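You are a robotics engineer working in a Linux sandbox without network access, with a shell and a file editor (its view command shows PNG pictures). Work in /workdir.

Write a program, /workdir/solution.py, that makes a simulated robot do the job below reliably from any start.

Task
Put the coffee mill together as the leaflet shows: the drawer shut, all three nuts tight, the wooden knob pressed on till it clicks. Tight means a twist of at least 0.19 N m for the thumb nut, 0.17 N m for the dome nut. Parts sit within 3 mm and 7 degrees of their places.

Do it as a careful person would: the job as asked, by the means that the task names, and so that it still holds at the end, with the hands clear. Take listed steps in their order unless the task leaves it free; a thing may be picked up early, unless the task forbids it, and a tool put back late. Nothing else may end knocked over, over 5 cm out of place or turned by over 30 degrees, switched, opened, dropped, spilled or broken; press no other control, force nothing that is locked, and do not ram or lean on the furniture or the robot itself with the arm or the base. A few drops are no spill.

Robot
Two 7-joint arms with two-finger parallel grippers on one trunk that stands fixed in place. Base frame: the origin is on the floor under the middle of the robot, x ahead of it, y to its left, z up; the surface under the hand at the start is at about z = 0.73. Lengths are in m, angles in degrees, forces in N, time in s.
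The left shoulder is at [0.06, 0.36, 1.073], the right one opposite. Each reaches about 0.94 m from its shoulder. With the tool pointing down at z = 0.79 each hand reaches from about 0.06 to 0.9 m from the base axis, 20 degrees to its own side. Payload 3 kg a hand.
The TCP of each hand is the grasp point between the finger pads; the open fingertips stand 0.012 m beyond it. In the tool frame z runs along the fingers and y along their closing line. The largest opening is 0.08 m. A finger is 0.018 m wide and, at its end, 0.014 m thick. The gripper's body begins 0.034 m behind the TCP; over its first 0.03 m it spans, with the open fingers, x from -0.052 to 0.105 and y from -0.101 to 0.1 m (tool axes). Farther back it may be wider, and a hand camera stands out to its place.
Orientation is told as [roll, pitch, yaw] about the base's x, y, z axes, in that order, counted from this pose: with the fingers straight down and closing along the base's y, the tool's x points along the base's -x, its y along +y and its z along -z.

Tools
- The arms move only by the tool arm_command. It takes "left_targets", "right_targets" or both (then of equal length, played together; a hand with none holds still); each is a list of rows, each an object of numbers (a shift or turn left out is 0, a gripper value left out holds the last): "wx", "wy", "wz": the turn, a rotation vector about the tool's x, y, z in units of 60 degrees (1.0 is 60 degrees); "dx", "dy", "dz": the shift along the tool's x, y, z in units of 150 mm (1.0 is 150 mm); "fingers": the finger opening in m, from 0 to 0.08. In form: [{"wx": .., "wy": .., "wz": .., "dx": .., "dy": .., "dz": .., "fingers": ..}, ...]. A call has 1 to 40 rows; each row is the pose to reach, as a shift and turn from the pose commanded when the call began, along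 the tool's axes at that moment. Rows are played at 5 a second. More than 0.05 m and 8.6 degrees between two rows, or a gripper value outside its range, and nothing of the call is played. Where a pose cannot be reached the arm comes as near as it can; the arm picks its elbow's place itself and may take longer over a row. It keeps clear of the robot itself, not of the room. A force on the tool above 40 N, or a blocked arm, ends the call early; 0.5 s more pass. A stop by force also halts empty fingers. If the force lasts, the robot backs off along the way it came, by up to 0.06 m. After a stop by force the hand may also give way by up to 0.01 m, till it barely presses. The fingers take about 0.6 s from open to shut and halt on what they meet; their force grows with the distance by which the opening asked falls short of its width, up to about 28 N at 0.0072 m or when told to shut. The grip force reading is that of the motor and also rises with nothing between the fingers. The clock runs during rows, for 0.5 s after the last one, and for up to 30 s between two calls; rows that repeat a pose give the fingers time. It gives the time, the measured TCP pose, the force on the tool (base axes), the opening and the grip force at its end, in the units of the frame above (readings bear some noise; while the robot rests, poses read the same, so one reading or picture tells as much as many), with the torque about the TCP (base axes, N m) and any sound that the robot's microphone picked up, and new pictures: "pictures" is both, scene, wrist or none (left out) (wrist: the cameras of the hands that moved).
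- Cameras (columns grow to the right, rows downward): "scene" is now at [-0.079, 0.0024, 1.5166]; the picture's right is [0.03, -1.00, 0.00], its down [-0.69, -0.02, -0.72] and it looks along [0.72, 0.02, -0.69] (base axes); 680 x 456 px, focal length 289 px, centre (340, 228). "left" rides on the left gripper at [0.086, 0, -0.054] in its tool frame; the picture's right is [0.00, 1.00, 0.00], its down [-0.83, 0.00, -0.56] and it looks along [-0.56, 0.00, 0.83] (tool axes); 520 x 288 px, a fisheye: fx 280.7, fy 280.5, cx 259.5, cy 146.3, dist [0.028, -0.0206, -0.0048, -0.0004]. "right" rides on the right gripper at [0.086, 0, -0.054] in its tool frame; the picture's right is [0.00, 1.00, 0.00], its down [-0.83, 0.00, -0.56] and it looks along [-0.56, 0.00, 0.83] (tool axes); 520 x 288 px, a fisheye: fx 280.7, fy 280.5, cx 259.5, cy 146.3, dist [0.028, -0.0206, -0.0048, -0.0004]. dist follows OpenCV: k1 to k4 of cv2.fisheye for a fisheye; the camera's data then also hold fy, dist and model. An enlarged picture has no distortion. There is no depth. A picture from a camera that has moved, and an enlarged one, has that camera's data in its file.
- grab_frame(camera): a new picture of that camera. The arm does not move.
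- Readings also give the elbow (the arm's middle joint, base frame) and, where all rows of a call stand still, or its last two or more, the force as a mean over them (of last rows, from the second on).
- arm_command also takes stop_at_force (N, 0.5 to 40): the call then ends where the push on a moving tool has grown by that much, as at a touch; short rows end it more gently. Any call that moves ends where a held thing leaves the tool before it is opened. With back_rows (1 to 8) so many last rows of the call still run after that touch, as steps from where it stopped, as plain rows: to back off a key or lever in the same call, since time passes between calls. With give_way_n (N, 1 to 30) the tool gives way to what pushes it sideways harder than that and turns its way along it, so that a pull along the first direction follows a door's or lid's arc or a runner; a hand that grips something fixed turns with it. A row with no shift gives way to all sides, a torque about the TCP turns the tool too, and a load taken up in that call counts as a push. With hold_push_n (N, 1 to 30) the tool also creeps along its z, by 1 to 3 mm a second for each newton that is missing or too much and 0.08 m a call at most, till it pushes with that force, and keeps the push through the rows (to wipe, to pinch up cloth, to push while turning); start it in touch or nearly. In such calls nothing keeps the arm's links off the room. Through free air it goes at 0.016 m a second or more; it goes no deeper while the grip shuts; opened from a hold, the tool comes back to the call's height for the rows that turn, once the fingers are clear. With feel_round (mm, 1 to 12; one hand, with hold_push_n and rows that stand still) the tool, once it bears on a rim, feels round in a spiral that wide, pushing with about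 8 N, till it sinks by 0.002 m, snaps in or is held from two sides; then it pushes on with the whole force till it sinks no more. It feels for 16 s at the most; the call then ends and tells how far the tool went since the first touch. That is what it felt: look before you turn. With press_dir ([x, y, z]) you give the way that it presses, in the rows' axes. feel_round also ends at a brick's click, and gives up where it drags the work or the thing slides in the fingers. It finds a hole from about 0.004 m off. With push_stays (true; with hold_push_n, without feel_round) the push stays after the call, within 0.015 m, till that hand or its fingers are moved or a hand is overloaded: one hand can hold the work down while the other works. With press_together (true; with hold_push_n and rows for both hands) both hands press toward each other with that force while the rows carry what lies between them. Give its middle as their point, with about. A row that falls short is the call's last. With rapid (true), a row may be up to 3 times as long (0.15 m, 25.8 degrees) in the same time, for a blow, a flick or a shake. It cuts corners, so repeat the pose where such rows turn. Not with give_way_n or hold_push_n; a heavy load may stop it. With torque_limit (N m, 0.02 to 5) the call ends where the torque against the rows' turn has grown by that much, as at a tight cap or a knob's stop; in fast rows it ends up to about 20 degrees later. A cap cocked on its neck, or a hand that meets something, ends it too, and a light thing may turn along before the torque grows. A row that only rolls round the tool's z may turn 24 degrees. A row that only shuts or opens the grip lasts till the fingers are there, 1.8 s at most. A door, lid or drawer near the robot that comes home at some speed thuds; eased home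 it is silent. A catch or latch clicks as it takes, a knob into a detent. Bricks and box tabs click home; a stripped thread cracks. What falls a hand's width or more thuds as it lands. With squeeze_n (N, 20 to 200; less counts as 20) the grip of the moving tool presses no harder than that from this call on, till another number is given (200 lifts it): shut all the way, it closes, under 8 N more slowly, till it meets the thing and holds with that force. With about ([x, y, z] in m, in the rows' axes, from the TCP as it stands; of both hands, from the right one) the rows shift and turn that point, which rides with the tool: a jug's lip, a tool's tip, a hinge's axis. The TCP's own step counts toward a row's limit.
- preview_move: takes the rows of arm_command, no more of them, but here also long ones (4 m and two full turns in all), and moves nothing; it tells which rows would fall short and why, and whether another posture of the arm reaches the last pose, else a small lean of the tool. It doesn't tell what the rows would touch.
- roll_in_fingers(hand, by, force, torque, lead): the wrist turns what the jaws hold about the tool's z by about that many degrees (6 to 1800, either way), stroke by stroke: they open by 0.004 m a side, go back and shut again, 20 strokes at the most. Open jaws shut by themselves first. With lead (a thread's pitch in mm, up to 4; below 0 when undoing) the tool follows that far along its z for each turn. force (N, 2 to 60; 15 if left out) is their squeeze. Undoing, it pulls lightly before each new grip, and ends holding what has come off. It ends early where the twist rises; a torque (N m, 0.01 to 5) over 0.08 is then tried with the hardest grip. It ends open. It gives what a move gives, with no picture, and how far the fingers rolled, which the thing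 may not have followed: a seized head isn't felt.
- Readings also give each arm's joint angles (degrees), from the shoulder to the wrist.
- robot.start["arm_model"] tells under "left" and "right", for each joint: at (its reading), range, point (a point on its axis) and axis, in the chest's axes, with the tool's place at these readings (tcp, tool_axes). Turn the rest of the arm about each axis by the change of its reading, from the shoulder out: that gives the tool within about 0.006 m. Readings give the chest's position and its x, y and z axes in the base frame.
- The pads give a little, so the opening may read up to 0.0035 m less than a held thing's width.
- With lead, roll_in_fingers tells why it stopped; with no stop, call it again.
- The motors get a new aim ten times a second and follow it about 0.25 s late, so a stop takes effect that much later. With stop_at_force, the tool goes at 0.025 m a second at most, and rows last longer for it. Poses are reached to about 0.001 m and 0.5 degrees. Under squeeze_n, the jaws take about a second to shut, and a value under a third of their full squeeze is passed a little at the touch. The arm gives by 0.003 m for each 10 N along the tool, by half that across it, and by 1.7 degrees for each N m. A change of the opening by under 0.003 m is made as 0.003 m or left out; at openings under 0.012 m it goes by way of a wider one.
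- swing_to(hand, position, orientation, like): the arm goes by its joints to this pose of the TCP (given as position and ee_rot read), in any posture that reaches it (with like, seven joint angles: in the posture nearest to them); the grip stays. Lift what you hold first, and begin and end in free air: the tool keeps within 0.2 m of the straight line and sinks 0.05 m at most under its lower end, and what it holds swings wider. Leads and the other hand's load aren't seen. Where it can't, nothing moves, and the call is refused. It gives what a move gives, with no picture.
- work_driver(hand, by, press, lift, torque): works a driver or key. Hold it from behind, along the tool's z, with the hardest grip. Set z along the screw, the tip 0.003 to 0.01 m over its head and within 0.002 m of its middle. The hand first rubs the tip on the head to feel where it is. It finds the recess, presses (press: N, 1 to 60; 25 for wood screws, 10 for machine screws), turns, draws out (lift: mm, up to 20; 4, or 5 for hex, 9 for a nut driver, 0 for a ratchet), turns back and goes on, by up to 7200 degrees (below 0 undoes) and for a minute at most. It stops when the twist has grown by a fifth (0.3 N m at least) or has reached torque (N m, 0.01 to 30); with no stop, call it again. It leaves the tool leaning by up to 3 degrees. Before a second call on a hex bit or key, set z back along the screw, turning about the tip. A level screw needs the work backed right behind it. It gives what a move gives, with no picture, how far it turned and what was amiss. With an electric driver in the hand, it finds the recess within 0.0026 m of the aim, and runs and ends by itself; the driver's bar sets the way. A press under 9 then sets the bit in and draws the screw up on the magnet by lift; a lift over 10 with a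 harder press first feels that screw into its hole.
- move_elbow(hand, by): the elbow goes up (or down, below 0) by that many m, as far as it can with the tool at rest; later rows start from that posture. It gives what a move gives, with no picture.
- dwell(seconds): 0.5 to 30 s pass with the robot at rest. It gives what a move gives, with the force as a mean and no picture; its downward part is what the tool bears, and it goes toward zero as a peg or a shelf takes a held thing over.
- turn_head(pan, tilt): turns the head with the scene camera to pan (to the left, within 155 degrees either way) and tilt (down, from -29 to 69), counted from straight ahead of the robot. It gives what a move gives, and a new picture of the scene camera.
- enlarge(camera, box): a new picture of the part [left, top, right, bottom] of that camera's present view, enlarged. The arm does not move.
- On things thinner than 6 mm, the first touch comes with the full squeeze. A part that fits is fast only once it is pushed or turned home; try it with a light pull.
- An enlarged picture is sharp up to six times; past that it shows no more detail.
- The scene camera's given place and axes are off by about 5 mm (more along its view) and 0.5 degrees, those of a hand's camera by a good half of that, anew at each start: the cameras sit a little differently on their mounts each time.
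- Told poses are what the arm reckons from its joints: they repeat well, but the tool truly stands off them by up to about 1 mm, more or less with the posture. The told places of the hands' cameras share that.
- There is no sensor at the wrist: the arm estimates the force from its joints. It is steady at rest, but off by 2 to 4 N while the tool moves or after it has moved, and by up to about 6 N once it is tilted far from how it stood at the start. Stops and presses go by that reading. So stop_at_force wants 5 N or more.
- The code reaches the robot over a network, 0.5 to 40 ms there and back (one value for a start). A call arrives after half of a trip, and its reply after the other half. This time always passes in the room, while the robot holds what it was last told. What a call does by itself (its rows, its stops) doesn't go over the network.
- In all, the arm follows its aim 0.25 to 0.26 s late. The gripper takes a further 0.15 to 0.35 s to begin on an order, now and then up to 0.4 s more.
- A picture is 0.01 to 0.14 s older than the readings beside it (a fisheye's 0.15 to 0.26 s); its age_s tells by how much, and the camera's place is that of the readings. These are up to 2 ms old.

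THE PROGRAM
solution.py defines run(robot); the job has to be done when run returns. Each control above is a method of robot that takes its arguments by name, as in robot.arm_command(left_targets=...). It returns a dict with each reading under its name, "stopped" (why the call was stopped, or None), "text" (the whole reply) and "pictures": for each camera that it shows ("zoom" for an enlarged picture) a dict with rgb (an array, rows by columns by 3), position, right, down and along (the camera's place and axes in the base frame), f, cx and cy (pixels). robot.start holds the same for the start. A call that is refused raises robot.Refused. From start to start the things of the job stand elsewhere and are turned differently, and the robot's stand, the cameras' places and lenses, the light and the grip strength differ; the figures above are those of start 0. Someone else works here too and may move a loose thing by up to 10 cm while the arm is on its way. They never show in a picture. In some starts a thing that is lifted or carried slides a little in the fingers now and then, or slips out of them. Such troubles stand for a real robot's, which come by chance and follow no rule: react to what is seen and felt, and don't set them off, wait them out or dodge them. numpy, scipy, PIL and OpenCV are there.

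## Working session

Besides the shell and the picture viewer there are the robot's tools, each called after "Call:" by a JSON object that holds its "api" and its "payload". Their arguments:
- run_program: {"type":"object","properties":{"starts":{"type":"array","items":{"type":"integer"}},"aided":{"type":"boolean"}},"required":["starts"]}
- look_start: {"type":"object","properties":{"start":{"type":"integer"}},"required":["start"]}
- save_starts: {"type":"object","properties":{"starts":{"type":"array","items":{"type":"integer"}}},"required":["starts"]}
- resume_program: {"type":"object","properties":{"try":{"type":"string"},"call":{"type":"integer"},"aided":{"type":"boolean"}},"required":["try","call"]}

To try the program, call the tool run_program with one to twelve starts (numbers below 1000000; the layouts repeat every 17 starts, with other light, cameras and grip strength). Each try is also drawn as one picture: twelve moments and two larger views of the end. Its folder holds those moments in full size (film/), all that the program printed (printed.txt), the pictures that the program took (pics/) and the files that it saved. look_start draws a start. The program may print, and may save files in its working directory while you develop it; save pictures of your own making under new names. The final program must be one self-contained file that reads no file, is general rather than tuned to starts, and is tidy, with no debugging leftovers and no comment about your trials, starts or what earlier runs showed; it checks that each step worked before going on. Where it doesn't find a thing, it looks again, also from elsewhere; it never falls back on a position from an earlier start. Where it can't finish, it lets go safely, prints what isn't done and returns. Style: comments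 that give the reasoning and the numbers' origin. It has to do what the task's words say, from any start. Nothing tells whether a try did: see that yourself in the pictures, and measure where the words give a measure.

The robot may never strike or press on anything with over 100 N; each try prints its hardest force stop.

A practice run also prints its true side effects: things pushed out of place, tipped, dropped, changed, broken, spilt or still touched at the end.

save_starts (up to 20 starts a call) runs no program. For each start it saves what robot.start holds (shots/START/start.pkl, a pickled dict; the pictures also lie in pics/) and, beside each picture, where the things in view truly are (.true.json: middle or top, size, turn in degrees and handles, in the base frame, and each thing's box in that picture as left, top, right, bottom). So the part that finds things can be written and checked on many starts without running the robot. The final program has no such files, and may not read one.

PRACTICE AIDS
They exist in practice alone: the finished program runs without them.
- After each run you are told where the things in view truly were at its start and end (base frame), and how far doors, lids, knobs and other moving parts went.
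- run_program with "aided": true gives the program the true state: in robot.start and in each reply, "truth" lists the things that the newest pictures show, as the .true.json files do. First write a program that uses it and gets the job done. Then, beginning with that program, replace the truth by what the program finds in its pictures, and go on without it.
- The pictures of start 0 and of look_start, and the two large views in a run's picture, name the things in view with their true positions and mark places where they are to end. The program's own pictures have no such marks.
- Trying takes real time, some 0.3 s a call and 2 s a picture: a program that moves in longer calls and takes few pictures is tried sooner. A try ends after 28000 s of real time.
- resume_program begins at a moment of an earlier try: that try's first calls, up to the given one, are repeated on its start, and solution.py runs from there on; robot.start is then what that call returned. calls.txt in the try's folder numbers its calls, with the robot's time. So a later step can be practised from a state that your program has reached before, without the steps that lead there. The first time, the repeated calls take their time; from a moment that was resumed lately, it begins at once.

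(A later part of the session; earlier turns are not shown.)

```bash
cd /workdir; wc -l src/*.py dev/*.py; cat src/00_head.py src/10_geom.py src/20_parts.py
```

```text
     6 src/00_head.py
   246 src/10_geom.py
    75 src/20_parts.py
   121 src/30_view.py
    68 src/40_fit.py
   131 src/45_find.py
   226 src/50_hand.py
   309 src/60_bench.py
   260 src/70_handling.py
   406 src/80_steps.py
    18 dev/c1.py
    16 dev/c2.py
    31 dev/c3.py
     6 dev/common.py
   163 dev/dbg.py
    69 dev/dims.py
    15 dev/e1.py
    24 dev/e2.py
    23 dev/e3.py
    50 dev/e4.py
    17 dev/e5.py
     7 dev/e6.py
    56 dev/joint.py
    83 dev/lib0.py
     6 dev/m1.py
    17 dev/m10.py
    16 dev/m2.py
    12 dev/m3.py
    25 dev/m4.py
    20 dev/m5.py
    16 dev/m6.py
    16 dev/m7.py
    28 dev/m8.py
    26 dev/m9.py
    11 dev/off.py
    51 dev/p1.py
    28 dev/s1.py
    21 dev/s2.py
    14 dev/s3.py
     9 dev/s4.py
    15 dev/s5.py
    15 dev/sheet.py
    12 dev/t1.py
    32 dev/x1.py
    30 dev/x10.py
    27 dev/x11.py
    24 dev/x12.py
    50 dev/x13.py
    15 dev/x14.py
     2 dev/x15.py
     2 dev/x16.py
    21 dev/x17.py
    11 dev/x18.py
    17 dev/x2.py
    65 dev/x3.py
    34 dev/x4.py
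    41 dev/x5.py
    37 dev/x6.py
    58 dev/x7.py
    22 dev/x8.py
     3 dev/x9.py
  3275 total
import cv2
import numpy as np
from scipy.spatial.transform import Rotation

MM = 0.001
UP = np.array([0.0, 0.0, 1.0])


# ------------------------------------------------------------------ geometry

def turn(vector):
    """Rotation matrix of a rotation vector in degrees."""
    return Rotation.from_rotvec(np.asarray(vector, float), degrees=True).as_matrix()


def yawed(angle):
    return turn(UP * angle)


def turn_vector(matrix):
    return Rotation.from_matrix(matrix).as_rotvec(degrees=True)


def wrap(angle, period=360.0):
    return (angle + period / 2) % period - period / 2


def unit(vector):
    return vector / np.maximum(np.linalg.norm(vector, axis=-1, keepdims=True), 1e-12)


def heading(vector):
    return np.degrees(np.arctan2(vector[1], vector[0]))


def flat(vector):
    """Length of a vector as seen from above."""
    return float(np.hypot(vector[0], vector[1]))


def grid(*axes):
    """Every combination of the values along the axes, a row each."""
    return np.stack(np.meshgrid(*axes, indexing="ij"), axis=-1).reshape(-1, len(axes))


class Pose:
    """A frame: its origin p and its axes R (columns), in the frame it is given in."""

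    def __init__(self, p=(0, 0, 0), R=None):
        self.p = np.array(p, float)
        self.R = np.eye(3) if R is None else np.array(R, float)

    def __matmul__(self, other):
        return Pose(self.at(other.p), self.R @ other.R)

    def at(self, points):
        return np.asarray(points, float) @ self.R.T + self.p

    def local(self, points):
        return (np.asarray(points, float) - self.p) @ self.R

    def inverse(self):
        return Pose(-self.R.T @ self.p, self.R.T)

    def shifted(self, shift):
        return Pose(self.p + shift, self.R)

    def raised(self, height):
        return self.shifted(UP * height)

    def nudged(self, change):
        """Shifted by change[:3] and turned about its origin by change[3:] degrees."""
        return Pose(self.p + change[:3], turn(change[3:]) @ self.R)

    def swung(self, vector, pivot):
        """Turned about the point pivot."""
        R = turn(vector)
        return Pose(pivot + R @ (self.p - pivot), R @ self.R)

    @property
    def yaw(self):
        return heading(self.R[:, 0])

    @property
    def tilt(self):
        return float(np.degrees(np.arccos(np.clip(self.R[2, 2], -1, 1))))


def upright(p, yaw=0.0):
    return Pose(p, yawed(yaw))


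# -------------------------------------------------------------- solid models
# A part is a list of simple bodies, added or cut away in turn, in mm. They give
# the edges that a camera should see and tell which of them are hidden.

SKIN = 0.2  # mm; a ray that only grazes a body is not hidden by it


def block_distance(aside, above):
    """From points to a block, given how far they lie beyond its sides and its ends; below 0 inside it."""
    return np.hypot(np.maximum(aside, 0), np.maximum(above, 0)) + np.minimum(np.maximum(aside, above), 0)


class Round:
    """A turned body: rows of (z, radius), from the bottom up.

    rims: the rows that show as sharp circles (all if None).
    """

    def __init__(self, rows, at=(0, 0), rims=None, cut=False, frame=None, outline=True):
        self.z, self.r = np.array(rows, float).T
        self.rims = range(len(rows)) if rims is None else rims
        self.cut, self.outline = cut, outline and not cut
        self.frame = frame or Pose([at[0], at[1], 0])

    def inside(self, points):
        x, y, z = self.frame.local(points).T
        skin = -SKIN if self.cut else SKIN
        within = (z > self.z[0] + skin) & (z < self.z[-1] - skin)
        return within & (np.hypot(x, y) < np.interp(z, self.z, self.r) - skin)

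    def distance(self, points):
        """Pins count as 24 mm thick, so that they cannot pass between the points that stand for a hand."""
        x, y, z = self.frame.local(points).T[..., None]
        radii = np.maximum(np.maximum(self.r[:-1], self.r[1:]), 12)
        return block_distance(np.hypot(x, y) - radii, np.maximum(self.z[:-1] - z, z - self.z[1:])).min(axis=1)

    def edges(self, eye, spacing):
        eye = self.frame.local(eye)
        points, tangents = [np.zeros((0, 3))], [np.zeros((0, 3))]
        # Outward normals (radial, upward) of the foot, the flanks and the top.
        faces = np.vstack([(0, -1), np.c_[np.diff(self.z), -np.diff(self.r)], (0, 1)])
        for k in range(len(self.z)) if self.outline else self.rims:
            count = 2 * int(max(4, np.pi * round(self.r[k]) / spacing))
            a = np.arange(count) * 2 * np.pi / count
            if k not in self.rims:  # a soft bend shows only where one of its faces is turned away
                sight = np.c_[eye[0] * np.cos(a) + eye[1] * np.sin(a) - self.r[k], 0 * a + eye[2] - self.z[k]]
                a = a[(sight @ faces[k]) * (sight @ faces[k + 1]) < 0]
            points.append(np.c_[self.r[k] * np.cos(a), self.r[k] * np.sin(a), 0 * a + self.z[k]])
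            tangents.append(np.c_[-np.sin(a), np.cos(a), 0 * a])
        for k in range(len(self.z) - 1 if self.outline else 0):
            dz, dr = self.z[k + 1] - self.z[k], self.r[k + 1] - self.r[k]
            if dz < 0.05:
                continue
            count = int(max(1, round(np.hypot(dz, dr)) / spacing))
            s = (np.arange(count) + 0.5) / count
            z, r = self.z[k] + s * dz, self.r[k] + s * dr
            # The outline is where the surface normal is square to the line of sight.
            cosine = (r + dr / dz * (eye[2] - z)) / max(flat(eye), 1e-6)
            z, r, off = (v[abs(cosine) < 1] for v in (z, r, np.arccos(np.clip(cosine, -1, 1))))
            for a in np.radians(heading(eye)) + off, np.radians(heading(eye)) - off:
                points.append(np.c_[r * np.cos(a), r * np.sin(a), z])
                normal = np.c_[np.cos(a), np.sin(a), np.full(len(a), -dr / dz)]
                tangents.append(unit(np.cross(normal, eye - points[-1])))
        return self.frame.at(np.vstack(points)), np.vstack(tangents) @ self.frame.R.T


class Prism:
    """A convex polygon (anticlockwise) drawn up from z0 to z1.

    show: its sharp edges - b(ottom), t(op), u(pright); sides: which sides have them.
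    """

    def __init__(self, corners, z0, z1, show="btu", sides=None, cut=False):
        self.corners = np.array(corners, float)
        self.steps = np.roll(self.corners, -1, axis=0) - self.corners
        self.z0, self.z1, self.show, self.cut = z0, z1, show, cut
        self.sides = range(len(corners)) if sides is None else sides

    def inside(self, points):
        return np.maximum(*self.beyond(points)) < (SKIN if self.cut else -SKIN)

    def distance(self, points):
        return block_distance(*self.beyond(points))

    def beyond(self, points):
        outward = unit(np.c_[self.steps[:, 1], -self.steps[:, 0]])
        aside = outward @ points[:, :2].T - np.sum(self.corners * outward, axis=1, keepdims=True)
        return aside.max(axis=0), np.maximum(self.z0 - points[:, 2], points[:, 2] - self.z1)

    def edges(self, eye, spacing):
        lines = []
        for k in self.sides:
            corner, step = self.corners[k], self.steps[k]
            lines += [((*corner, z), (*step, 0)) for key, z in (("b", self.z0), ("t", self.z1)) if key in self.show]
            lines += [((*corner, self.z0), (0, 0, self.z1 - self.z0))] * ("u" in self.show)
        points, tangents = [np.zeros((0, 3))], [np.zeros((0, 3))]
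        for start, step in np.array(lines, float):
            count = int(max(2, round(np.linalg.norm(step)) / spacing))
            points.append(start + np.outer((np.arange(count) + 0.5) / count, step))
            tangents.append(np.tile(unit(step), (count, 1)))
        return np.vstack(points), np.vstack(tangents)


def box(x0, x1, y0, y1, z0, z1, **options):
    return Prism([(x0, y0), (x1, y0), (x1, y1), (x0, y1)], z0, z1, **options)


def slab(half, z0, z1, **options):
    return box(-half, half, -half, half, z0, z1, **options)


def bore(radius, z0, z1, **options):
    return Round([(z0, radius), (z1, radius)], cut=True, **options)


class Shape:
    """spacing: mm between the edge points that stand for it."""

    def __init__(self, spacing, *bodies):
        self.spacing, self.bodies = spacing, bodies
        corners = np.vstack([self.edges(eye)[0] for eye in np.eye(3)[:2]])
        self.low, self.high = corners.min(axis=0), corners.max(axis=0)
        self.middle = (self.low + self.high) / 2
        self.radius = float(np.linalg.norm(corners - self.middle, axis=1).max())
        self.girth = float(np.linalg.norm(corners[:, :2], axis=1).max())  # about its z axis
        self.round = bool(self.girth < 1.1 * min(*self.high[:2], *-self.low[:2]))
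        self.hull = corners[::max(1, len(corners) // 150)]

    def distance(self, points):
        """From the nearest of the points to the shape, its hollows filled; below 0 inside it."""
        rough = np.linalg.norm(points - np.clip(points, self.low, self.high), axis=1)
        if rough.min() > 40 * MM:
            return float(rough.min())
        near = points[rough <= 50 * MM] / MM
        return min(50, *(float(body.distance(near).min()) for body in self.bodies if not body.cut)) * MM

    def edges(self, eye, thin=1.0):
        found = [body.edges(eye / MM, self.spacing * thin) for body in self.bodies]
        return np.vstack([f[0] for f in found]) * MM, np.vstack([f[1] for f in found])

    def inside(self, points):
        solid = np.zeros(len(points), bool)
        for body in self.bodies:
            solid = solid & ~body.inside(points / MM) if body.cut else solid | body.inside(points / MM)
        return solid

    def hides(self, points, eye):
        """Which of the points the shape hides from the eye (all in its own frame)."""
        rays = eye - points
        # The stretch of each ray that lies in the box round the shape, probed at 60 places.
        with np.errstate(divide="ignore", invalid="ignore"):
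            ends = (np.array([self.low - MM, self.high + MM])[:, None] - points) / rays
        first = np.maximum(ends.min(axis=0).max(axis=1), 0.6 * MM / np.linalg.norm(rays, axis=1))
        last = np.minimum(ends.max(axis=0).min(axis=1), 1)
        hidden = first < last
        if hidden.any():
            along = np.linspace(first[hidden], last[hidden], 60).T
            probes = points[hidden, None] + along[..., None] * rays[hidden, None]
            hidden[hidden] = self.inside(probes.reshape(-1, 3)).reshape(along.shape).any(axis=1)
        return hidden


# ------------------------------------------------------------------ the parts
# Sizes in mm, measured in enlarged pictures. Each frame has its origin in the middle
# of the part's foot, z up, as the part stands on the table and later in the mill.

STUDS = {"near": (-50.0, 50.0), "far": (50.0, -50.0)}  # the case's x runs from front to back
STUD = [(85, 3), (100, 3), (101, 2)]
CRANK_THROW = 92.4
EAR = 70.7  # half the studs' diagonal

CASE = Shape(
    3.0,
    slab(73.5, 0.6, 7, show="b"),
    slab(64.8, 10, 76.5, show="u"),
    slab(69, 76.5, 84.7, show="bt"),
    box(-64.8, 57, -55, 55, 10, 54, cut=True, show="tu", sides=[0, 3]),
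    bore(21.9, 76.5, 85.1, rims=[1]),
    *(Round(STUD, at, rims=[2]) for at in STUDS.values()))

# The drawer's origin is behind its front panel, x pointing into the case.
DRAWER = Shape(
    2.5,
    box(0, 114.1, -54.35, 54.35, 0, 38, sides=[0, 1, 2]),
    box(-7.9, 0, -58.8, 58.8, 0, 45.5),
    box(0, 109.1, -49.35, 49.35, 4, 38, cut=True, show="t", sides=[0, 1, 2]),
    Round([(0, 4.7), (9, 4.7), (9, 8.6), (16.6, 8.6)], rims=[], frame=Pose([-7.9, 0, 23.4], turn([0, -90, 0]))))

RING_BURR = Shape(1.5, Round([(0, 21), (16, 21), (16, 26.85), (24, 26.85)], rims=[0, 3]), bore(17.8, 0, 24, rims=[1]))

CONE_BURR = Shape(
    1.0,
    Round([(0, 15.2), (4, 15.2), (25.5, 8), (25.5, 5), (95, 5), (96, 4.1)], rims=[0, 2]),
    Round([(96, 3.6), (103.3, 3.6)], rims=[], outline=False),
    Round([(103.3, 2.5), (113, 2.5), (114, 1.5)], rims=[2]))
# The square for the crank, near the top of the cone burr's spindle.
SQUARE = Shape(0.35, slab(3.1, 96, 102.8), Round([(102.8, 2.5), (114, 2.5)], rims=[], outline=False))

# The hopper's x runs along the bridge, its y along the ears.
HOPPER = Shape(
    1.5,
    Round([(0, 34), (9, 34), (9, 24.7), (20, 32.6), (24, 33.8), (42, 39.1)], rims=[0, 1, 5]),
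    Round([(12, 20), (42, 36.45)], cut=True, rims=[1]),
    box(-10.9, 10.9, -EAR, EAR, 0, 4.9, show="bt", sides=[1, 3]),
    *(Round([(0, 10.9), (4.9, 10.9)], (0, y), rims=[]) for y in (-EAR, EAR)),
    *(bore(3.5, 0, 4.9, at=(0, y), rims=[1]) for y in (-EAR, EAR)),
    Prism([(-38.4, -6), (-3, -15.2), (3, -15.2), (38.4, -6), (38.4, 6), (3, 15.2), (-3, 15.2), (-38.4, 6)],
          42, 47, show="t"),
    bore(8.05, 42, 47, rims=[1]))

THUMB_NUT = Shape(0.8, Round([(0, 6.6), (12.4, 6.6), (12.4, 12.1), (21.7, 12.1)], rims=[0, 2, 3]))
BUSH = Shape(0.8, Round([(0, 7.25), (5, 7.25), (5, 11), (13, 11)], rims=[0, 2, 3]), bore(5.27, 0, 13, rims=[1]))
SETTING_RING = Shape(1.0, Round([(0, 17.1), (8, 17.1)]), bore(5.27, 0, 8, rims=[1]))
COLLAR = Shape(0.7, Round([(0, 8.9), (9.8, 8.9)]), bore(5.27, 0, 10, rims=[1]))

# The crank's origin is under its square hole, the pin toward -y.
CRANK = Shape(
    1.2,
    Round([(0, 10.4), (8.3, 10.4)], rims=[]),
    Prism([(-9.3, -5.5), (-5.7, -97), (-2.9, -100.7), (2.9, -100.7), (5.7, -97), (9.3, -5.5)],
          0, 8.3, show="bt", sides=range(5)),
    slab(3.43, 0, 8.3, cut=True, show="t"),
    Round([(8.3, 3.9), (25, 3.9), (26.3, 2.8)], (0, -CRANK_THROW), rims=[2]))

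DOME_NUT = Shape(0.8, Round([(0, 8), (7.8, 8), (7.8, 12.3), (17.6, 12.3), (21.5, 7.1), (23, 2)], rims=[0, 2, 3]))
KNOB = Shape(1.0, Round([(0.3, 8.75), (8, 8.75), (12, 9.5), (17, 11.4), (22, 13.3), (27, 14.2), (32, 13.8),
                         (36, 12.3), (39, 9), (40, 4)], rims=[0]))


def gripper_shape(gap):
    """Palm and fingers in the hand's frame, a little oversize: they only serve to mask what they hide."""
    half = gap / 2 / MM - 0.5
    fingers = [box(-11, 11, *sorted((side * half, side * (half + thick))), low, high)
               for side in (1, -1) for thick, low, high in ((16, -13, 8), (28, 8, 34))]
    return Shape(8.0, box(-20, 20, -101, 101, 33, 60), *fingers)
```

```bash
cd /workdir; cat src/30_view.py src/40_fit.py
```

```text
# ------------------------------------------------------------------ pictures

def told_camera(picture):
    u, _, v = np.linalg.svd(np.column_stack([picture[key] for key in ("right", "down", "along")]))
    return Pose(picture["position"], u @ v)


class View:
    """An enlarged (so undistorted) picture with its camera's pose.

    screens: (shape, pose) of things that may stand in front of what is sought.
    """

    def __init__(self, picture, camera, screens=()):
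        self.rgb, self.camera = picture["rgb"], camera
        self.f, self.centre = picture["f"], np.array([picture["cx"], picture["cy"]])
        self.screens = list(screens)
        # Logarithms make edges as strong in shade as in light. Steel mirrors the table
        # and differs from it more in hue than in brightness, so hue counts double.
        r, g, b = cv2.split(np.log(self.rgb.astype(np.float32) + 12))
        self.tones = cv2.merge([(r + g + b) / 3, 2 * (r - g), 1.2 * (b - g)])
        self.maps = {}
        # Grain differs from camera to camera; this much blur brings its slopes down to 0.012.
        slopes = np.diff(cv2.GaussianBlur(self.tones, (0, 0), 1)[::4, ::2], axis=1)
        self.least_blur = float(np.clip(np.median(np.linalg.norm(slopes, axis=2)) / 0.012, 1, 3))

    def project(self, points):
        seen = self.camera.local(points)
        return self.centre + self.f * seen[..., :2] / seen[..., 2:] - 0.5

    def ground(self, pixels, z):
        """Where the rays through these pixels meet the level z."""
        rays = (np.asarray(pixels, float) + 0.5 - self.centre) / self.f
        rays = np.concatenate([rays, np.ones_like(rays[..., :1])], axis=-1) @ self.camera.R.T
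        return self.camera.p + rays * ((z - self.camera.p[2]) / rays[..., 2:])

    def scale(self, point):
        """Pixels to the metre at a point."""
        return self.f / self.camera.local(point)[2]

    def across(self, shape, pose, other):
        """How far two poses of a shape differ across the line of sight; along it, one view is 3 mm off at times."""
        points = pose.at(shape.hull)
        pixels = self.project(points) - self.project(other.at(shape.hull))
        return float(np.max(np.linalg.norm(pixels, axis=1) * self.camera.local(points)[:, 2]) / self.f)

    def holds(self, pixels, border=3):
        return np.all((pixels > border) & (pixels < np.array(self.rgb.shape[1::-1]) - 1 - border), axis=-1)

    def sample(self, pixels, blur):
        """The blurred tones at a table of pixels."""
        left, top = np.maximum(pixels.min(axis=(0, 1)) - 3 * blur, 0).astype(int)
        right, bottom = (pixels.max(axis=(0, 1)) + 3 * blur + 2).astype(int)
        smooth = cv2.GaussianBlur(self.tones[top:bottom, left:right], (0, 0), blur)
        return cv2.remap(smooth, (pixels - (left, top)).astype(np.float32), None, cv2.INTER_LINEAR,
                         borderMode=cv2.BORDER_REPLICATE)

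    def outline(self, shape, pose, thin=1.0):
        """The shape's edges that show here: points in its frame, their pixels and normals."""
        eye = pose.local(self.camera.p)
        points, tangents = shape.edges(eye, thin)
        shown = self.holds(self.project(pose.at(points)))
        shown[shown] = ~shape.hides(points[shown], eye)
        for other, place in self.screens:
            if other is not shape:
                shown[shown] = ~other.hides(place.local(pose.at(points[shown])), place.local(self.camera.p))
        points, tangents = points[shown], tangents[shown]
        pixels = self.project(pose.at(points))
        way = unit(self.project(pose.at(points + 0.1 * MM * tangents)) - pixels)
        return points, pixels, np.c_[-way[:, 1], way[:, 0]]

    def find_edges(self, pixels, normals, reach, blur):
        """The likeliest edge along each normal: its offset in pixels and its strength."""
        blur = max(blur, self.least_blur)
        steps = np.arange(-np.ceil(reach) - 2, np.ceil(reach) + 3)
        lines = pixels[:, None] + steps[:, None] * normals[:, None]
        aside = 1.5 * blur * np.c_[normals[:, 1], -normals[:, 0]][:, None]
        profile = sum(np.split(self.sample(np.vstack([lines - aside, lines, lines + aside]), blur), 3)) / 3
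        slope = np.linalg.norm(profile[:, 2:] - profile[:, :-2], axis=2) * blur
        left, mid, right = slope[:, :-2], slope[:, 1:-1], slope[:, 2:]
        steps = steps[2:-2]
        merit = np.sqrt(mid) * (mid >= left) * (mid > right) * np.exp(-(steps / reach) ** 2)
        rows, best = np.arange(len(pixels)), merit.argmax(axis=1)
        left, mid, right = left[rows, best], mid[rows, best], right[rows, best]
        between = 0.5 * (right - left) / np.maximum(2 * mid - left - right, 1e-6)
        return steps[best] + np.clip(between, -0.5, 0.5), mid * (merit[rows, best] > 0)

    def edge_maps(self, slack):
        """For 8 directions of its normal: how surely (0 to 255) an edge runs within `slack` pixels."""
        slack = int(max(1, round(slack)))
        if slack not in self.maps:
            blur = self.least_blur + slack / 4
            smooth = cv2.GaussianBlur(self.tones, (0, 0), blur)
            dx, dy = (cv2.Sobel(smooth, cv2.CV_32F, k, 1 - k, scale=blur / 4) for k in (1, 0))
            slopes = [np.linalg.norm(dx * float(np.cos(a)) + dy * float(np.sin(a)), axis=2)
                      for a in np.arange(8) * np.pi / 8]
            disc = cv2.getStructuringElement(cv2.MORPH_ELLIPSE, (2 * slack + 1,) * 2)
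            # An edge is steep across and level along; 0.08 is that of steel on the table.
            maps = [np.clip((slopes[k] - 1.5 * slopes[k - 4]) / 0.08, 0, 1) for k in range(8)]
            self.maps = {slack: np.stack([cv2.dilate(np.uint8(255 * np.sqrt(m)), disc) for m in maps])}
        return self.maps[slack]

    def match(self, shape, pose, shifts, slack):
        """How well the shape's outline lies on edges (0 to 1), for each of these shifts of it."""
        points, _, normals = self.outline(shape, pose, thin=max(1.0, shape.radius / MM / shape.spacing / 12))
        if len(points) < 12:
            return np.zeros(len(shifts))
        maps = self.edge_maps(slack * self.scale(pose.at(shape.middle)))
        ways = np.round(np.arctan2(normals[:, 1], normals[:, 0]) * 8 / np.pi).astype(int) % 8
        pixels = np.round(self.project(pose.at(points) + shifts[:, None])).astype(int)
        seen = self.holds(pixels, 0)
        pixels[~seen] = 0
        return (maps[ways, pixels[..., 1], pixels[..., 0]] * seen).mean(axis=1) / 255

    def settle(self, shape, pose, within):
        """The pose, shifted level by up to so many mm, at which the shape lies best on edges."""
        steps = np.arange(-within, within + 0.1) * MM
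        shifts = grid(steps, steps, [0])
        return pose.shifted(shifts[self.match(shape, pose, shifts, 0.7 * MM).argmax()])


# ------------------------------------------------------------- fitting models

class Fit:
    """pose: where the shape is; support: in each view, the share of its edges found there."""

    def __init__(self, pose, support, mount):
        self.pose, self.support, self.mount = pose, support, mount
        # A true fit finds 0.7 to 0.95 of the edges, less in glare or grain; a false one 0.15 to 0.3.
        self.sure = min(support) > 0.4 and np.mean(support) > 0.5


def fit_shape(views, shape, pose, spread, reach, mount_spread=(0,) * 6):
    """Moves a shape till its edges lie on those of the pictures.

    spread: how far the pose may be off (x, y, z in mm, three turns in degrees; 0 holds it).
    reach: mm within which edges are first sought; it narrows to 0.4 mm.
    mount_spread: the same for the camera on its mount, which is then fitted too.
    """
    spread = np.r_[spread, mount_spread].astype(float)
    cameras = [view.camera for view in views]
    moved, mount, support = np.zeros(12), Pose(), [0.0] * len(views)
    rounds = int(np.ceil(np.log(max(reach, 0.4) / 0.4) / np.log(1.5)))
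    for reach in [reach, *np.geomspace(reach, 0.4, rounds + 1)]:
        slopes, gaps, weights, owners = [], [], [], []
        for k, view in enumerate(views):
            view.camera = cameras[k] @ mount
            points, pixels, normals = view.outline(shape, pose)
            if len(points) < 8:
                continue
            points = pose.at(points)
            seen = view.camera.local(points)
            scale = view.f / seen[:, 2] * MM
            fine = scale.mean()
            offset, strength = view.find_edges(pixels, normals, max(reach * fine, 2.5), reach * fine / 6)
            # How far each edge point goes along its normal for each mm or degree of change.
            pull = np.c_[normals, -np.sum(normals * seen[:, :2], axis=1) / seen[:, 2]]
            push = pull @ view.camera.R.T
            slopes.append(np.c_[push, np.radians(np.cross((points - pose.p) / MM, push)),
                                -pull, -np.radians(np.cross(seen / MM, pull))])
            gaps.append(offset / scale)
            # Grain makes edges up to 0.015 strong. A picture counts as 30 points good to a pixel.
            weights.append(np.clip((strength - 0.015) / 0.08, 0, 1) * min(1, 30 / len(points)) * min(fine, 16) ** 2)
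            owners.append(np.c_[np.full(len(points), k), strength, np.maximum(0.3, 1.5 / scale)])
        if not slopes:
            break
        slopes, gaps, weights = np.vstack(slopes) * spread, np.concatenate(gaps), np.concatenate(weights)
        step = np.zeros(12)
        for _ in range(8):
            trust = weights / (1 + ((slopes @ step - gaps) / max(0.12, reach / 4)) ** 2)
            step = np.linalg.solve(slopes.T @ (slopes * trust[:, None]) + np.eye(12), slopes.T @ (trust * gaps) - moved)
        moved += step
        change = step * spread * np.tile([MM, MM, MM, 1, 1, 1], 2)
        pose, mount = pose.nudged(change[:6]), mount @ Pose().nudged(change[6:])
        owner, strength, near = np.vstack(owners).T
        found = (abs(slopes @ step - gaps) < near) & (strength > 0.025)
        support = [float(found[owner == k].mean()) if (owner == k).any() else 0.0 for k in range(len(views))]
    for view, camera in zip(views, cameras):
        view.camera = camera
    return Fit(pose, support, mount)


def best_fit(views, shape, guesses, shifts, spread, reach=3):
    """Fits a shape from that one of the guesses, with that one of the shifts, at which it lies best on edges."""
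    scores = np.array([sum(view.match(shape, pose, shifts, 0.4 * reach * MM) for view in views) for pose in guesses])
    guess, shift = np.unravel_index(scores.argmax(), scores.shape)
    return fit_shape(views, shape, guesses[guess].shifted(shifts[shift]), spread, reach)
```

```bash
cd /workdir; cat src/45_find.py src/50_hand.py
```

```text
# ------------------------------------------------------------- finding things

TABLE = 0.73
# Hues (red and blue against green, as in View.tones), counted from the table's.
HUES = np.array([(0, 0), (0.13, 0.15), (0.75, -0.2), (0.3, -0.5)])
PLAIN, STEEL, WOOD, BRASS, GLARE, TAKEN = range(6)  # copper counts as wood


def in_sight(view, points, things):
    """Which of the points are neither in nor behind one of the things."""
    free = np.ones(len(points), bool)
    for shape, pose in things:
        free[free] = ~shape.hides(pose.local(points[free]), pose.local(view.camera.p))
    return free


class Plan(View):
    """Views from one place, joined into one that looks straight down on the table from corner low to high."""

    def __init__(self, tiles, low, high, step=0.5 * MM):
        self.low, self.high, self.source, self.gripper = low, high, tiles[0].camera, tiles[0].screens
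        low, high = low - (0.02, 0.1), high + (0.05, 0.1)  # tall things lean out of the area
        eye = self.source.p
        camera, f = Pose(eye, [[0, -1, 0], [-1, 0, 0], [0, 0, -1]]), (eye[2] - TABLE) / step
        size, centre = np.round((high - low)[::-1] / step).astype(int).tolist(), (high - eye[:2])[::-1] / step

        def lens(f, centre):
            return np.array([[f, 0, centre[0] - 0.5], [0, f, centre[1] - 0.5], [0, 0, 1]])

        total = weight = 0
        for tile in tiles:
            warp = lens(f, centre) @ camera.R.T @ tile.camera.R @ np.linalg.inv(lens(tile.f, tile.centre))
            inward = [np.minimum(np.arange(n), np.arange(n)[::-1]) for n in tile.rgb.shape[:2]]
            share = cv2.warpPerspective(np.minimum.outer(*inward).astype(np.float32) ** 2, warp, size)[..., None]
            total, weight = total + share * cv2.warpPerspective(tile.rgb, warp, size), weight + share
        rgb, seen = total / np.maximum(weight, 1), weight[..., 0] > 1
        rgb[~seen] = np.median(rgb[seen], axis=0)
        super().__init__({"rgb": rgb.astype(np.uint8), "f": f, "cx": centre[0], "cy": centre[1]}, camera, self.gripper)
        self.least_blur = max(tile.least_blur for tile in tiles)
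        # The table fills most of the view. Lamps of different colour tint it, so its hue is taken patch by patch.
        tones = cv2.GaussianBlur(self.tones, (0, 0), 2)
        hues = tones[..., 1:] - np.median(tones[seen][::50, 1:], axis=0)
        bare = (np.linalg.norm(hues[::10, ::10], axis=2, keepdims=True) < 0.15).astype(np.float32)
        sums = cv2.GaussianBlur(np.dstack([hues[::10, ::10] * bare, bare]), (0, 0), 6)
        hues -= cv2.resize(sums[..., :2] / (sums[..., 2:] + 0.01), size)
        self.hues = np.uint8(np.argmin([np.linalg.norm(hues - hue, axis=2) for hue in np.float32(HUES)], axis=0))
        self.hues[tones[..., 0] > np.log(215)] = GLARE
        self.materials = self.hues

    def remount(self, mount):
        """Takes a correction of the camera's place on the hand into account."""
        self.camera = self.source @ mount @ self.source.inverse() @ self.camera
        self.source = self.source @ mount

    def screen(self, things):
        """Marks what is explained by things already known."""
        self.screens, self.materials = self.gripper + things, self.hues.copy()
        for shape, pose in things:
            outline = cv2.convexHull(self.project(pose.at(shape.hull)).round().astype(np.int32))
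            cv2.fillConvexPoly(self.materials, outline, TAKEN)
            cv2.polylines(self.materials, [outline], True, TAKEN, 12)

    def pick(self, image, pixels):
        columns, rows = np.clip(pixels.round().astype(int), 0, np.array(image.shape[::-1]) - 1).T
        return image[rows, columns]

    def shows(self, shape, pose):
        """Whether most of a shape would be in view at this pose."""
        middle = pose.at(shape.middle)[:2]
        return ((self.low < middle) & (middle < self.high)).all() and \
            in_sight(self, pose.at(shape.hull[::4]), self.screens).mean() > 0.55

    def hue_merit(self, part, pose):
        """From 0 to 1: whether the part's hue lies within its outline, and the table's round it."""
        corners = self.project(pose.at(part.shape.hull))
        margin = 8 * MM * self.scale(pose.p)
        pixels = grid(*np.linspace(corners.min(axis=0) - margin, corners.max(axis=0) + margin, 24).T)
        seen = self.pick(self.materials, pixels)
        pixels, seen = pixels[seen < GLARE], seen[seen < GLARE]
        around = in_sight(self, self.ground(pixels, TABLE - MM), [(part.shape, pose)])
        if around.all() or not around.any():
            return 0.0
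        alike, bare = np.mean(seen[~around] == part.material), np.mean(seen[around] == PLAIN)
        return min(1, 0.2 + alike / part.cover) * min(1, 0.1 + 1.2 * bare)

    def rate(self, part, pose, reach):
        """Fits a part near a pose on the table: (merit from 0 to 1, pose)."""
        # The camera's height is some mm off, which shows as a height of the thing.
        fit = fit_shape([self], part.shape, pose, (reach, reach, 3, 0, 0, 3), reach)
        fit = fit_shape([self], part.shape, fit.pose, (2, 2, 6, 0, 0, 3), 1)
        pose = Pose(self.ground(self.project(fit.pose.p), pose.p[2]), fit.pose.R)
        return fit.support[0] * self.hue_merit(part, pose) * self.shows(part.shape, pose), pose

    def peaks(self, part, rest, yaws, slack):
        """Poses on the table at which a part's outline lies on edges, as (score, pose)."""
        shape, middle, found = part.shape, rest.at(part.shape.middle), []
        places = grid(*(np.arange(a, b, 1.4 * slack) for a, b in zip(self.low, self.high)), [TABLE + middle[2]])
        # Only where enough of its hue lies round its top.
        window = int(min((shape.high - shape.low)[:2]) * self.scale(places[0]))
        alike = (self.materials == part.material) | (self.materials == GLARE)
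        density = cv2.blur(alike.astype(np.float32), (window, window))
        top = middle[2] if len(yaws) == 1 else 0
        places = places[self.pick(density, self.project(places + UP * top)) > 0.45 * part.cover]
        screens, self.screens = self.screens, []
        while len(places):  # a shape shows about the same edges over 0.15 m
            near = (abs(places - places[0]) < [0.15, 0.12, 1]).all(axis=1)
            centre = places[near].mean(axis=0)
            shifts, places = places[near] - centre, places[~near]
            for yaw in yaws:
                pose = upright(centre, yaw) @ rest.shifted(-middle)
                scores = self.match(shape, pose, shifts, slack)
                for _ in range(3 if len(yaws) == 1 else 1):
                    best = shifts[scores.argmax()]
                    found.append((scores.max(), pose.shifted(best)))
                    scores = scores * (np.linalg.norm(shifts - best, axis=1) > 0.6 * shape.girth)
        self.screens = screens
        return sorted(found, key=lambda row: -row[0])

    def seek(self, part, rest):
        """The likeliest poses of a part that rests on the table in this way, as (merit, pose)."""
        shape = part.shape
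        slack, yaws = max(1.2 * MM, shape.radius / 20), np.arange(0, 360, 5 if shape.radius > 30 * MM else 12)
        if shape is CASE:  # it is much the same from all sides; its front is the one that faces the robot
            yaws = np.arange(-45, 45, 5)
        elif shape.round and rest.tilt % 180 < 1:
            slack, yaws = 1.2 * MM, [0]
        starts = [(score * self.hue_merit(part, pose), pose) for score, pose in self.peaks(part, rest, yaws, slack)[:12]]
        starts = sorted((row for row in starts if row[0] > 0.3), key=lambda row: -row[0])
        return [self.rate(part, pose, 1.5 * slack / MM) for _, pose in starts[:4]]


# ------------------------------------------------------------------ the hands
# A hand's frame is the tool's turned upside down: at the TCP, x away from the
# camera, y along the closing line, z up the fingers. Upright, it is the base's frame yawed.

TO_TOOL = np.array([-1.0, 1.0, -1.0])
# From shoulder to wrist the arm is 0.719 m long; it moves finely only short of that.
STRETCH, FULL_STRETCH = 0.695, 0.712
WIDE = 0.08  # the jaws' largest opening


class Trouble(Exception):
    """Something did not go as planned."""

    part = None  # the part that has to be looked for, if any


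class Astray(Trouble):
    """A part is not where it was believed to be."""

    def __init__(self, part):
        super().__init__(f"the {part.name} was not where it should be")
        self.part = part


class Askew(Trouble):
    """A held part will not go in as it is held."""

    def __init__(self, hand):
        super().__init__(f"the {hand.part.name} did not go in as it was held")
        self.hand, self.part = hand, hand.part


def lattice(x0, x1, y0, y1, z0, z1, step=14):
    """Points in a box (mm), near enough to each other that no part fits between them."""
    spans = (x0, x1), (y0, y1), (z0, z1)
    return grid(*(np.linspace(a, b, int(np.ceil(abs(b - a) / step)) + 1) for a, b in spans)) * MM


# The palm, the box on its front, the camera, the wrist and its bulge, as the other hand's camera sees them.
HAND_BODY = np.vstack([lattice(-20, 20, -101, 101, 34, 34), lattice(-26, 26, -101, 101, 62, 114, 26),
                       lattice(28, 52, -20, 20, 44, 84, 20), lattice(-108, -70, -14, 14, 42, 84, 21),
                       lattice(-48, 48, -48, 48, 110, 210, 32), lattice(-33, 33, -92, -70, 115, 155, 22)])


def hand_points(gap):
    half = gap / 2 / MM
    fingers = [lattice(-10, 10, side * half, side * (half + thick), low, high)
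               for side in (1, -1) for thick, low, high in ((14, -12, 8), (26, 20, 34))]
    return np.vstack([HAND_BODY, *fingers])


class Link:
    """The robot, with its latest readings and what it has heard."""

    def __init__(self, robot):
        self.robot, self.readings, self.sounds = robot, robot.start, ""

    def call(self, name, **arguments):
        try:
            reply = getattr(self.robot, name)(**arguments)
        except self.robot.Refused as refusal:
            raise Trouble(f"the robot refused a call ({refusal})") from None
        if "clock" in reply:
            self.readings = reply
        self.sounds += str(reply.get("heard") or "")
        return reply


def stance(point, yaw, lean=0.0):
    """A hand's pose; lean tips the fingers forward, away from the camera."""
    return Pose(point, yawed(yaw) @ turn([0, -lean, 0]))


class Hand:
    def __init__(self, link, side):
        self.link, self.side = link, side
        self.outward = 1 if side == "left" else -1
        self.shoulder = np.array([0.06, 0.36 * self.outward, 1.073])
        picture = link.robot.start["pictures"][side]
        self.lens = picture
        self.eye = self.told_eye = self.pose.inverse() @ told_camera(picture)
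        self.aim = self.pose  # the pose last commanded, from which rows are counted
        self.part = self.grip = self.held = None  # what it holds, how, and that part's pose in the hand's frame

    def read(self, name):
        return self.link.readings[f"{self.side}_{name}"]

    @property
    def pose(self):
        return Pose(self.read("position"), Rotation.from_euler("xyz", self.read("ee_rot"), degrees=True).as_matrix())

    @property
    def gap(self):
        return self.read("finger_gap")

    @property
    def load(self):
        return self.pose @ self.held

    def bearing(self, pose, above=0.0):
        """The hand's pose that has its load at this pose, or so many mm above it."""
        return (pose @ self.held.inverse()).raised(above * MM)

    def unwound(self, yaw):
        """The yaw within the full turn whose middle is that of the last joint, 70 degrees inward."""
        middle = -70 * self.outward
        return middle + wrap(yaw - middle)

    def split(self, pose):
        """An orientation as a yaw followed by a tilt."""
        tilt = unit(np.cross(UP, pose.R[:, 2])) * pose.tilt
        return self.unwound(heading((turn(-tilt) @ pose.R)[:, 0])), tilt

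    def wrist(self, pose, bend=0.0):
        """The middle of the wrist: 207 mm up the tool, and 88 mm off it toward the forearm (see arm_model).

        bend: how high over the shoulder the forearm's line passes; 0 with the arm stretched.
        """
        way = pose.local(self.shoulder + bend * UP) * [1, 1, 0]
        return pose.at(0.207 * UP + 0.088 * unit(way))

    def reaches(self, pose, stretch=STRETCH):
        wrist = self.wrist(pose)
        # The wall at the table's right end stops the forearm if the wrist goes past y = -0.45.
        return (np.linalg.norm(wrist - self.shoulder) < stretch and wrist[1] > -0.45
                and abs(self.split(pose)[0] + 70 * self.outward) <= 150)

    def between(self, start, goal, stride):
        """Poses from start to goal, within a row's limits: 50 mm and 8.6 degrees, or 24 of pure roll."""
        (yaw0, tilt0), (yaw1, tilt1) = self.split(start), self.split(goal)
        swing = np.hypot(yaw1 - yaw0, np.linalg.norm(tilt1 - tilt0))
        shift = np.linalg.norm(goal.p - start.p)
        rolls = shift < 1e-9 and max(start.tilt, goal.tilt) < 1e-4
        # A stop acts 0.25 s late and the arm gives 3 mm for 10 N: sinking 12 mm a row, a hit stays under 90 N.
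        sink = (start.p[2] - goal.p[2]) / (12 * MM)
        count = int(np.ceil(max(shift / stride, sink, swing / (20 if rolls else 7.5)) - 1e-6))
        return [Pose(start.p + s * (goal.p - start.p),
                     turn(tilt0 + s * (tilt1 - tilt0)) @ yawed(yaw0 + s * (yaw1 - yaw0)))
                for s in np.arange(1, count + 1) / count]

    def rows(self, poses, fingers=None):
        back, rows = self.aim.inverse(), []
        for pose in poses:
            step = back @ pose
            values = np.r_[step.p * TO_TOOL / 0.15, turn_vector(step.R) * TO_TOOL / 60]
            rows.append(dict(zip(("dx", "dy", "dz", "wx", "wy", "wz"), map(float, values))))
            if fingers is not None:
                rows[-1]["fingers"] = min(float(fingers), WIDE)
        return rows

    def go(self, *goals, stride=40 * MM, rest=0, fingers=None, **options):
        """Through the goals, then `rest` rows at the last one. Tells whether nothing stopped it."""
        poses, start = [], self.aim
        for goal in goals:
            poses += self.between(start, goal, stride)
            start = goal
        poses += [start] * rest
        while poses:
            batch, poses = poses[:40], poses[40:]
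            reply = self.link.call("arm_command", **{self.side + "_targets": self.rows(batch, fingers)}, **options)
            self.aim = batch[-1]
            # A stop, a pose out of reach and a steady push all leave the aim where the hand is.
            if reply["stopped"] or "hold_push_n" in options or self.miss(self.aim)[0] > 6 * MM:
                self.aim = self.pose
            if self.part and (self.gap < 1.5 * MM or "left the tool" in (reply["stopped"] or "")):
                raise Astray(self.unload())
            if reply["stopped"]:
                return False
        return True

    def raise_elbow(self):
        """Turns of the wrist walk the elbow sideways bit by bit, and there is a wall on the right."""
        ahead = unit((self.wrist(self.pose) - self.shoulder) * [1, 1, 0])
        if abs(np.cross(ahead, self.read("elbow") - self.shoulder)[2]) > 55 * MM:
            self.link.call("move_elbow", hand=self.side, by=0.2)

    def unload(self):
        part, self.part = self.part, None
        part.pose, part.held = self.load, False
        return part

    def trim(self, goal, point=(0, 0, 0), within=0.3 * MM):
        """Brings a point of the hand (given in its frame) to where the goal puts it, seen from above.

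        The joints stick and then slip past their aim by a few tenths of a mm, so only
        part of the error is taken out at a time.
        """
        for _ in range(5):
            error = self.pose.at(point) - goal.at(point)
            if flat(error) < within:
                break
            self.aim = self.aim.shifted(0.6 * error * [1, 1, 0])
            if not self.go(goal, rest=1):
                break

    def set_fingers(self, gap, rows=5, **options):
        return self.go(rest=rows, fingers=gap, **options)

    def miss(self, goal):
        """How far the hand is from a pose: m and degrees."""
        return (float(np.linalg.norm(goal.p - self.pose.p)),
                float(np.linalg.norm(turn_vector(goal.R @ self.pose.R.T))))

    def fisheye(self, points):
        seen = (self.pose @ self.eye).local(points)
        aside = np.linalg.norm(seen[:, :2], axis=1, keepdims=True)
        angle = np.minimum(np.arctan2(aside, seen[:, 2:]), 1.2)
        angle = angle * np.polyval([*self.lens["dist"][::-1], 1], angle ** 2)
        lens = self.lens
        return [lens["cx"], lens["cy"]] + [lens["f"], lens["fy"]] * angle * seen[:, :2] / np.maximum(aside, 1e-9)

    def look(self, middle, radius, screens=()):
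        """An enlarged view of a ball of space. The hand must have rested: pictures lag by 0.26 s."""
        size = np.array(self.lens["rgb"].shape[1::-1])
        pixel = self.fisheye(np.array([middle]))[0]
        # Past six times (a box of 48 pixels) an enlargement gains nothing.
        half = np.clip(self.lens["f"] * radius / np.linalg.norm(middle - self.pose.at(self.eye.p)), 24, 190)
        pixel = np.clip(pixel, 12, size - 12)
        corners = np.clip([pixel - half, pixel + half], 0, size).round().astype(int)
        picture = self.link.call("enlarge", camera=self.side, box=corners.ravel().tolist())["pictures"]["zoom"]
        # The camera's axes come with more digits than the hand's angles.
        hand = Pose(self.pose.p, told_camera(picture).R @ self.told_eye.R.T)
        own = [(gripper_shape(self.gap), Pose())] + ([(self.part.shape, self.held)] if self.part else [])
        return View(picture, hand @ self.eye, [*screens, *((shape, hand @ pose) for shape, pose in own)])
```

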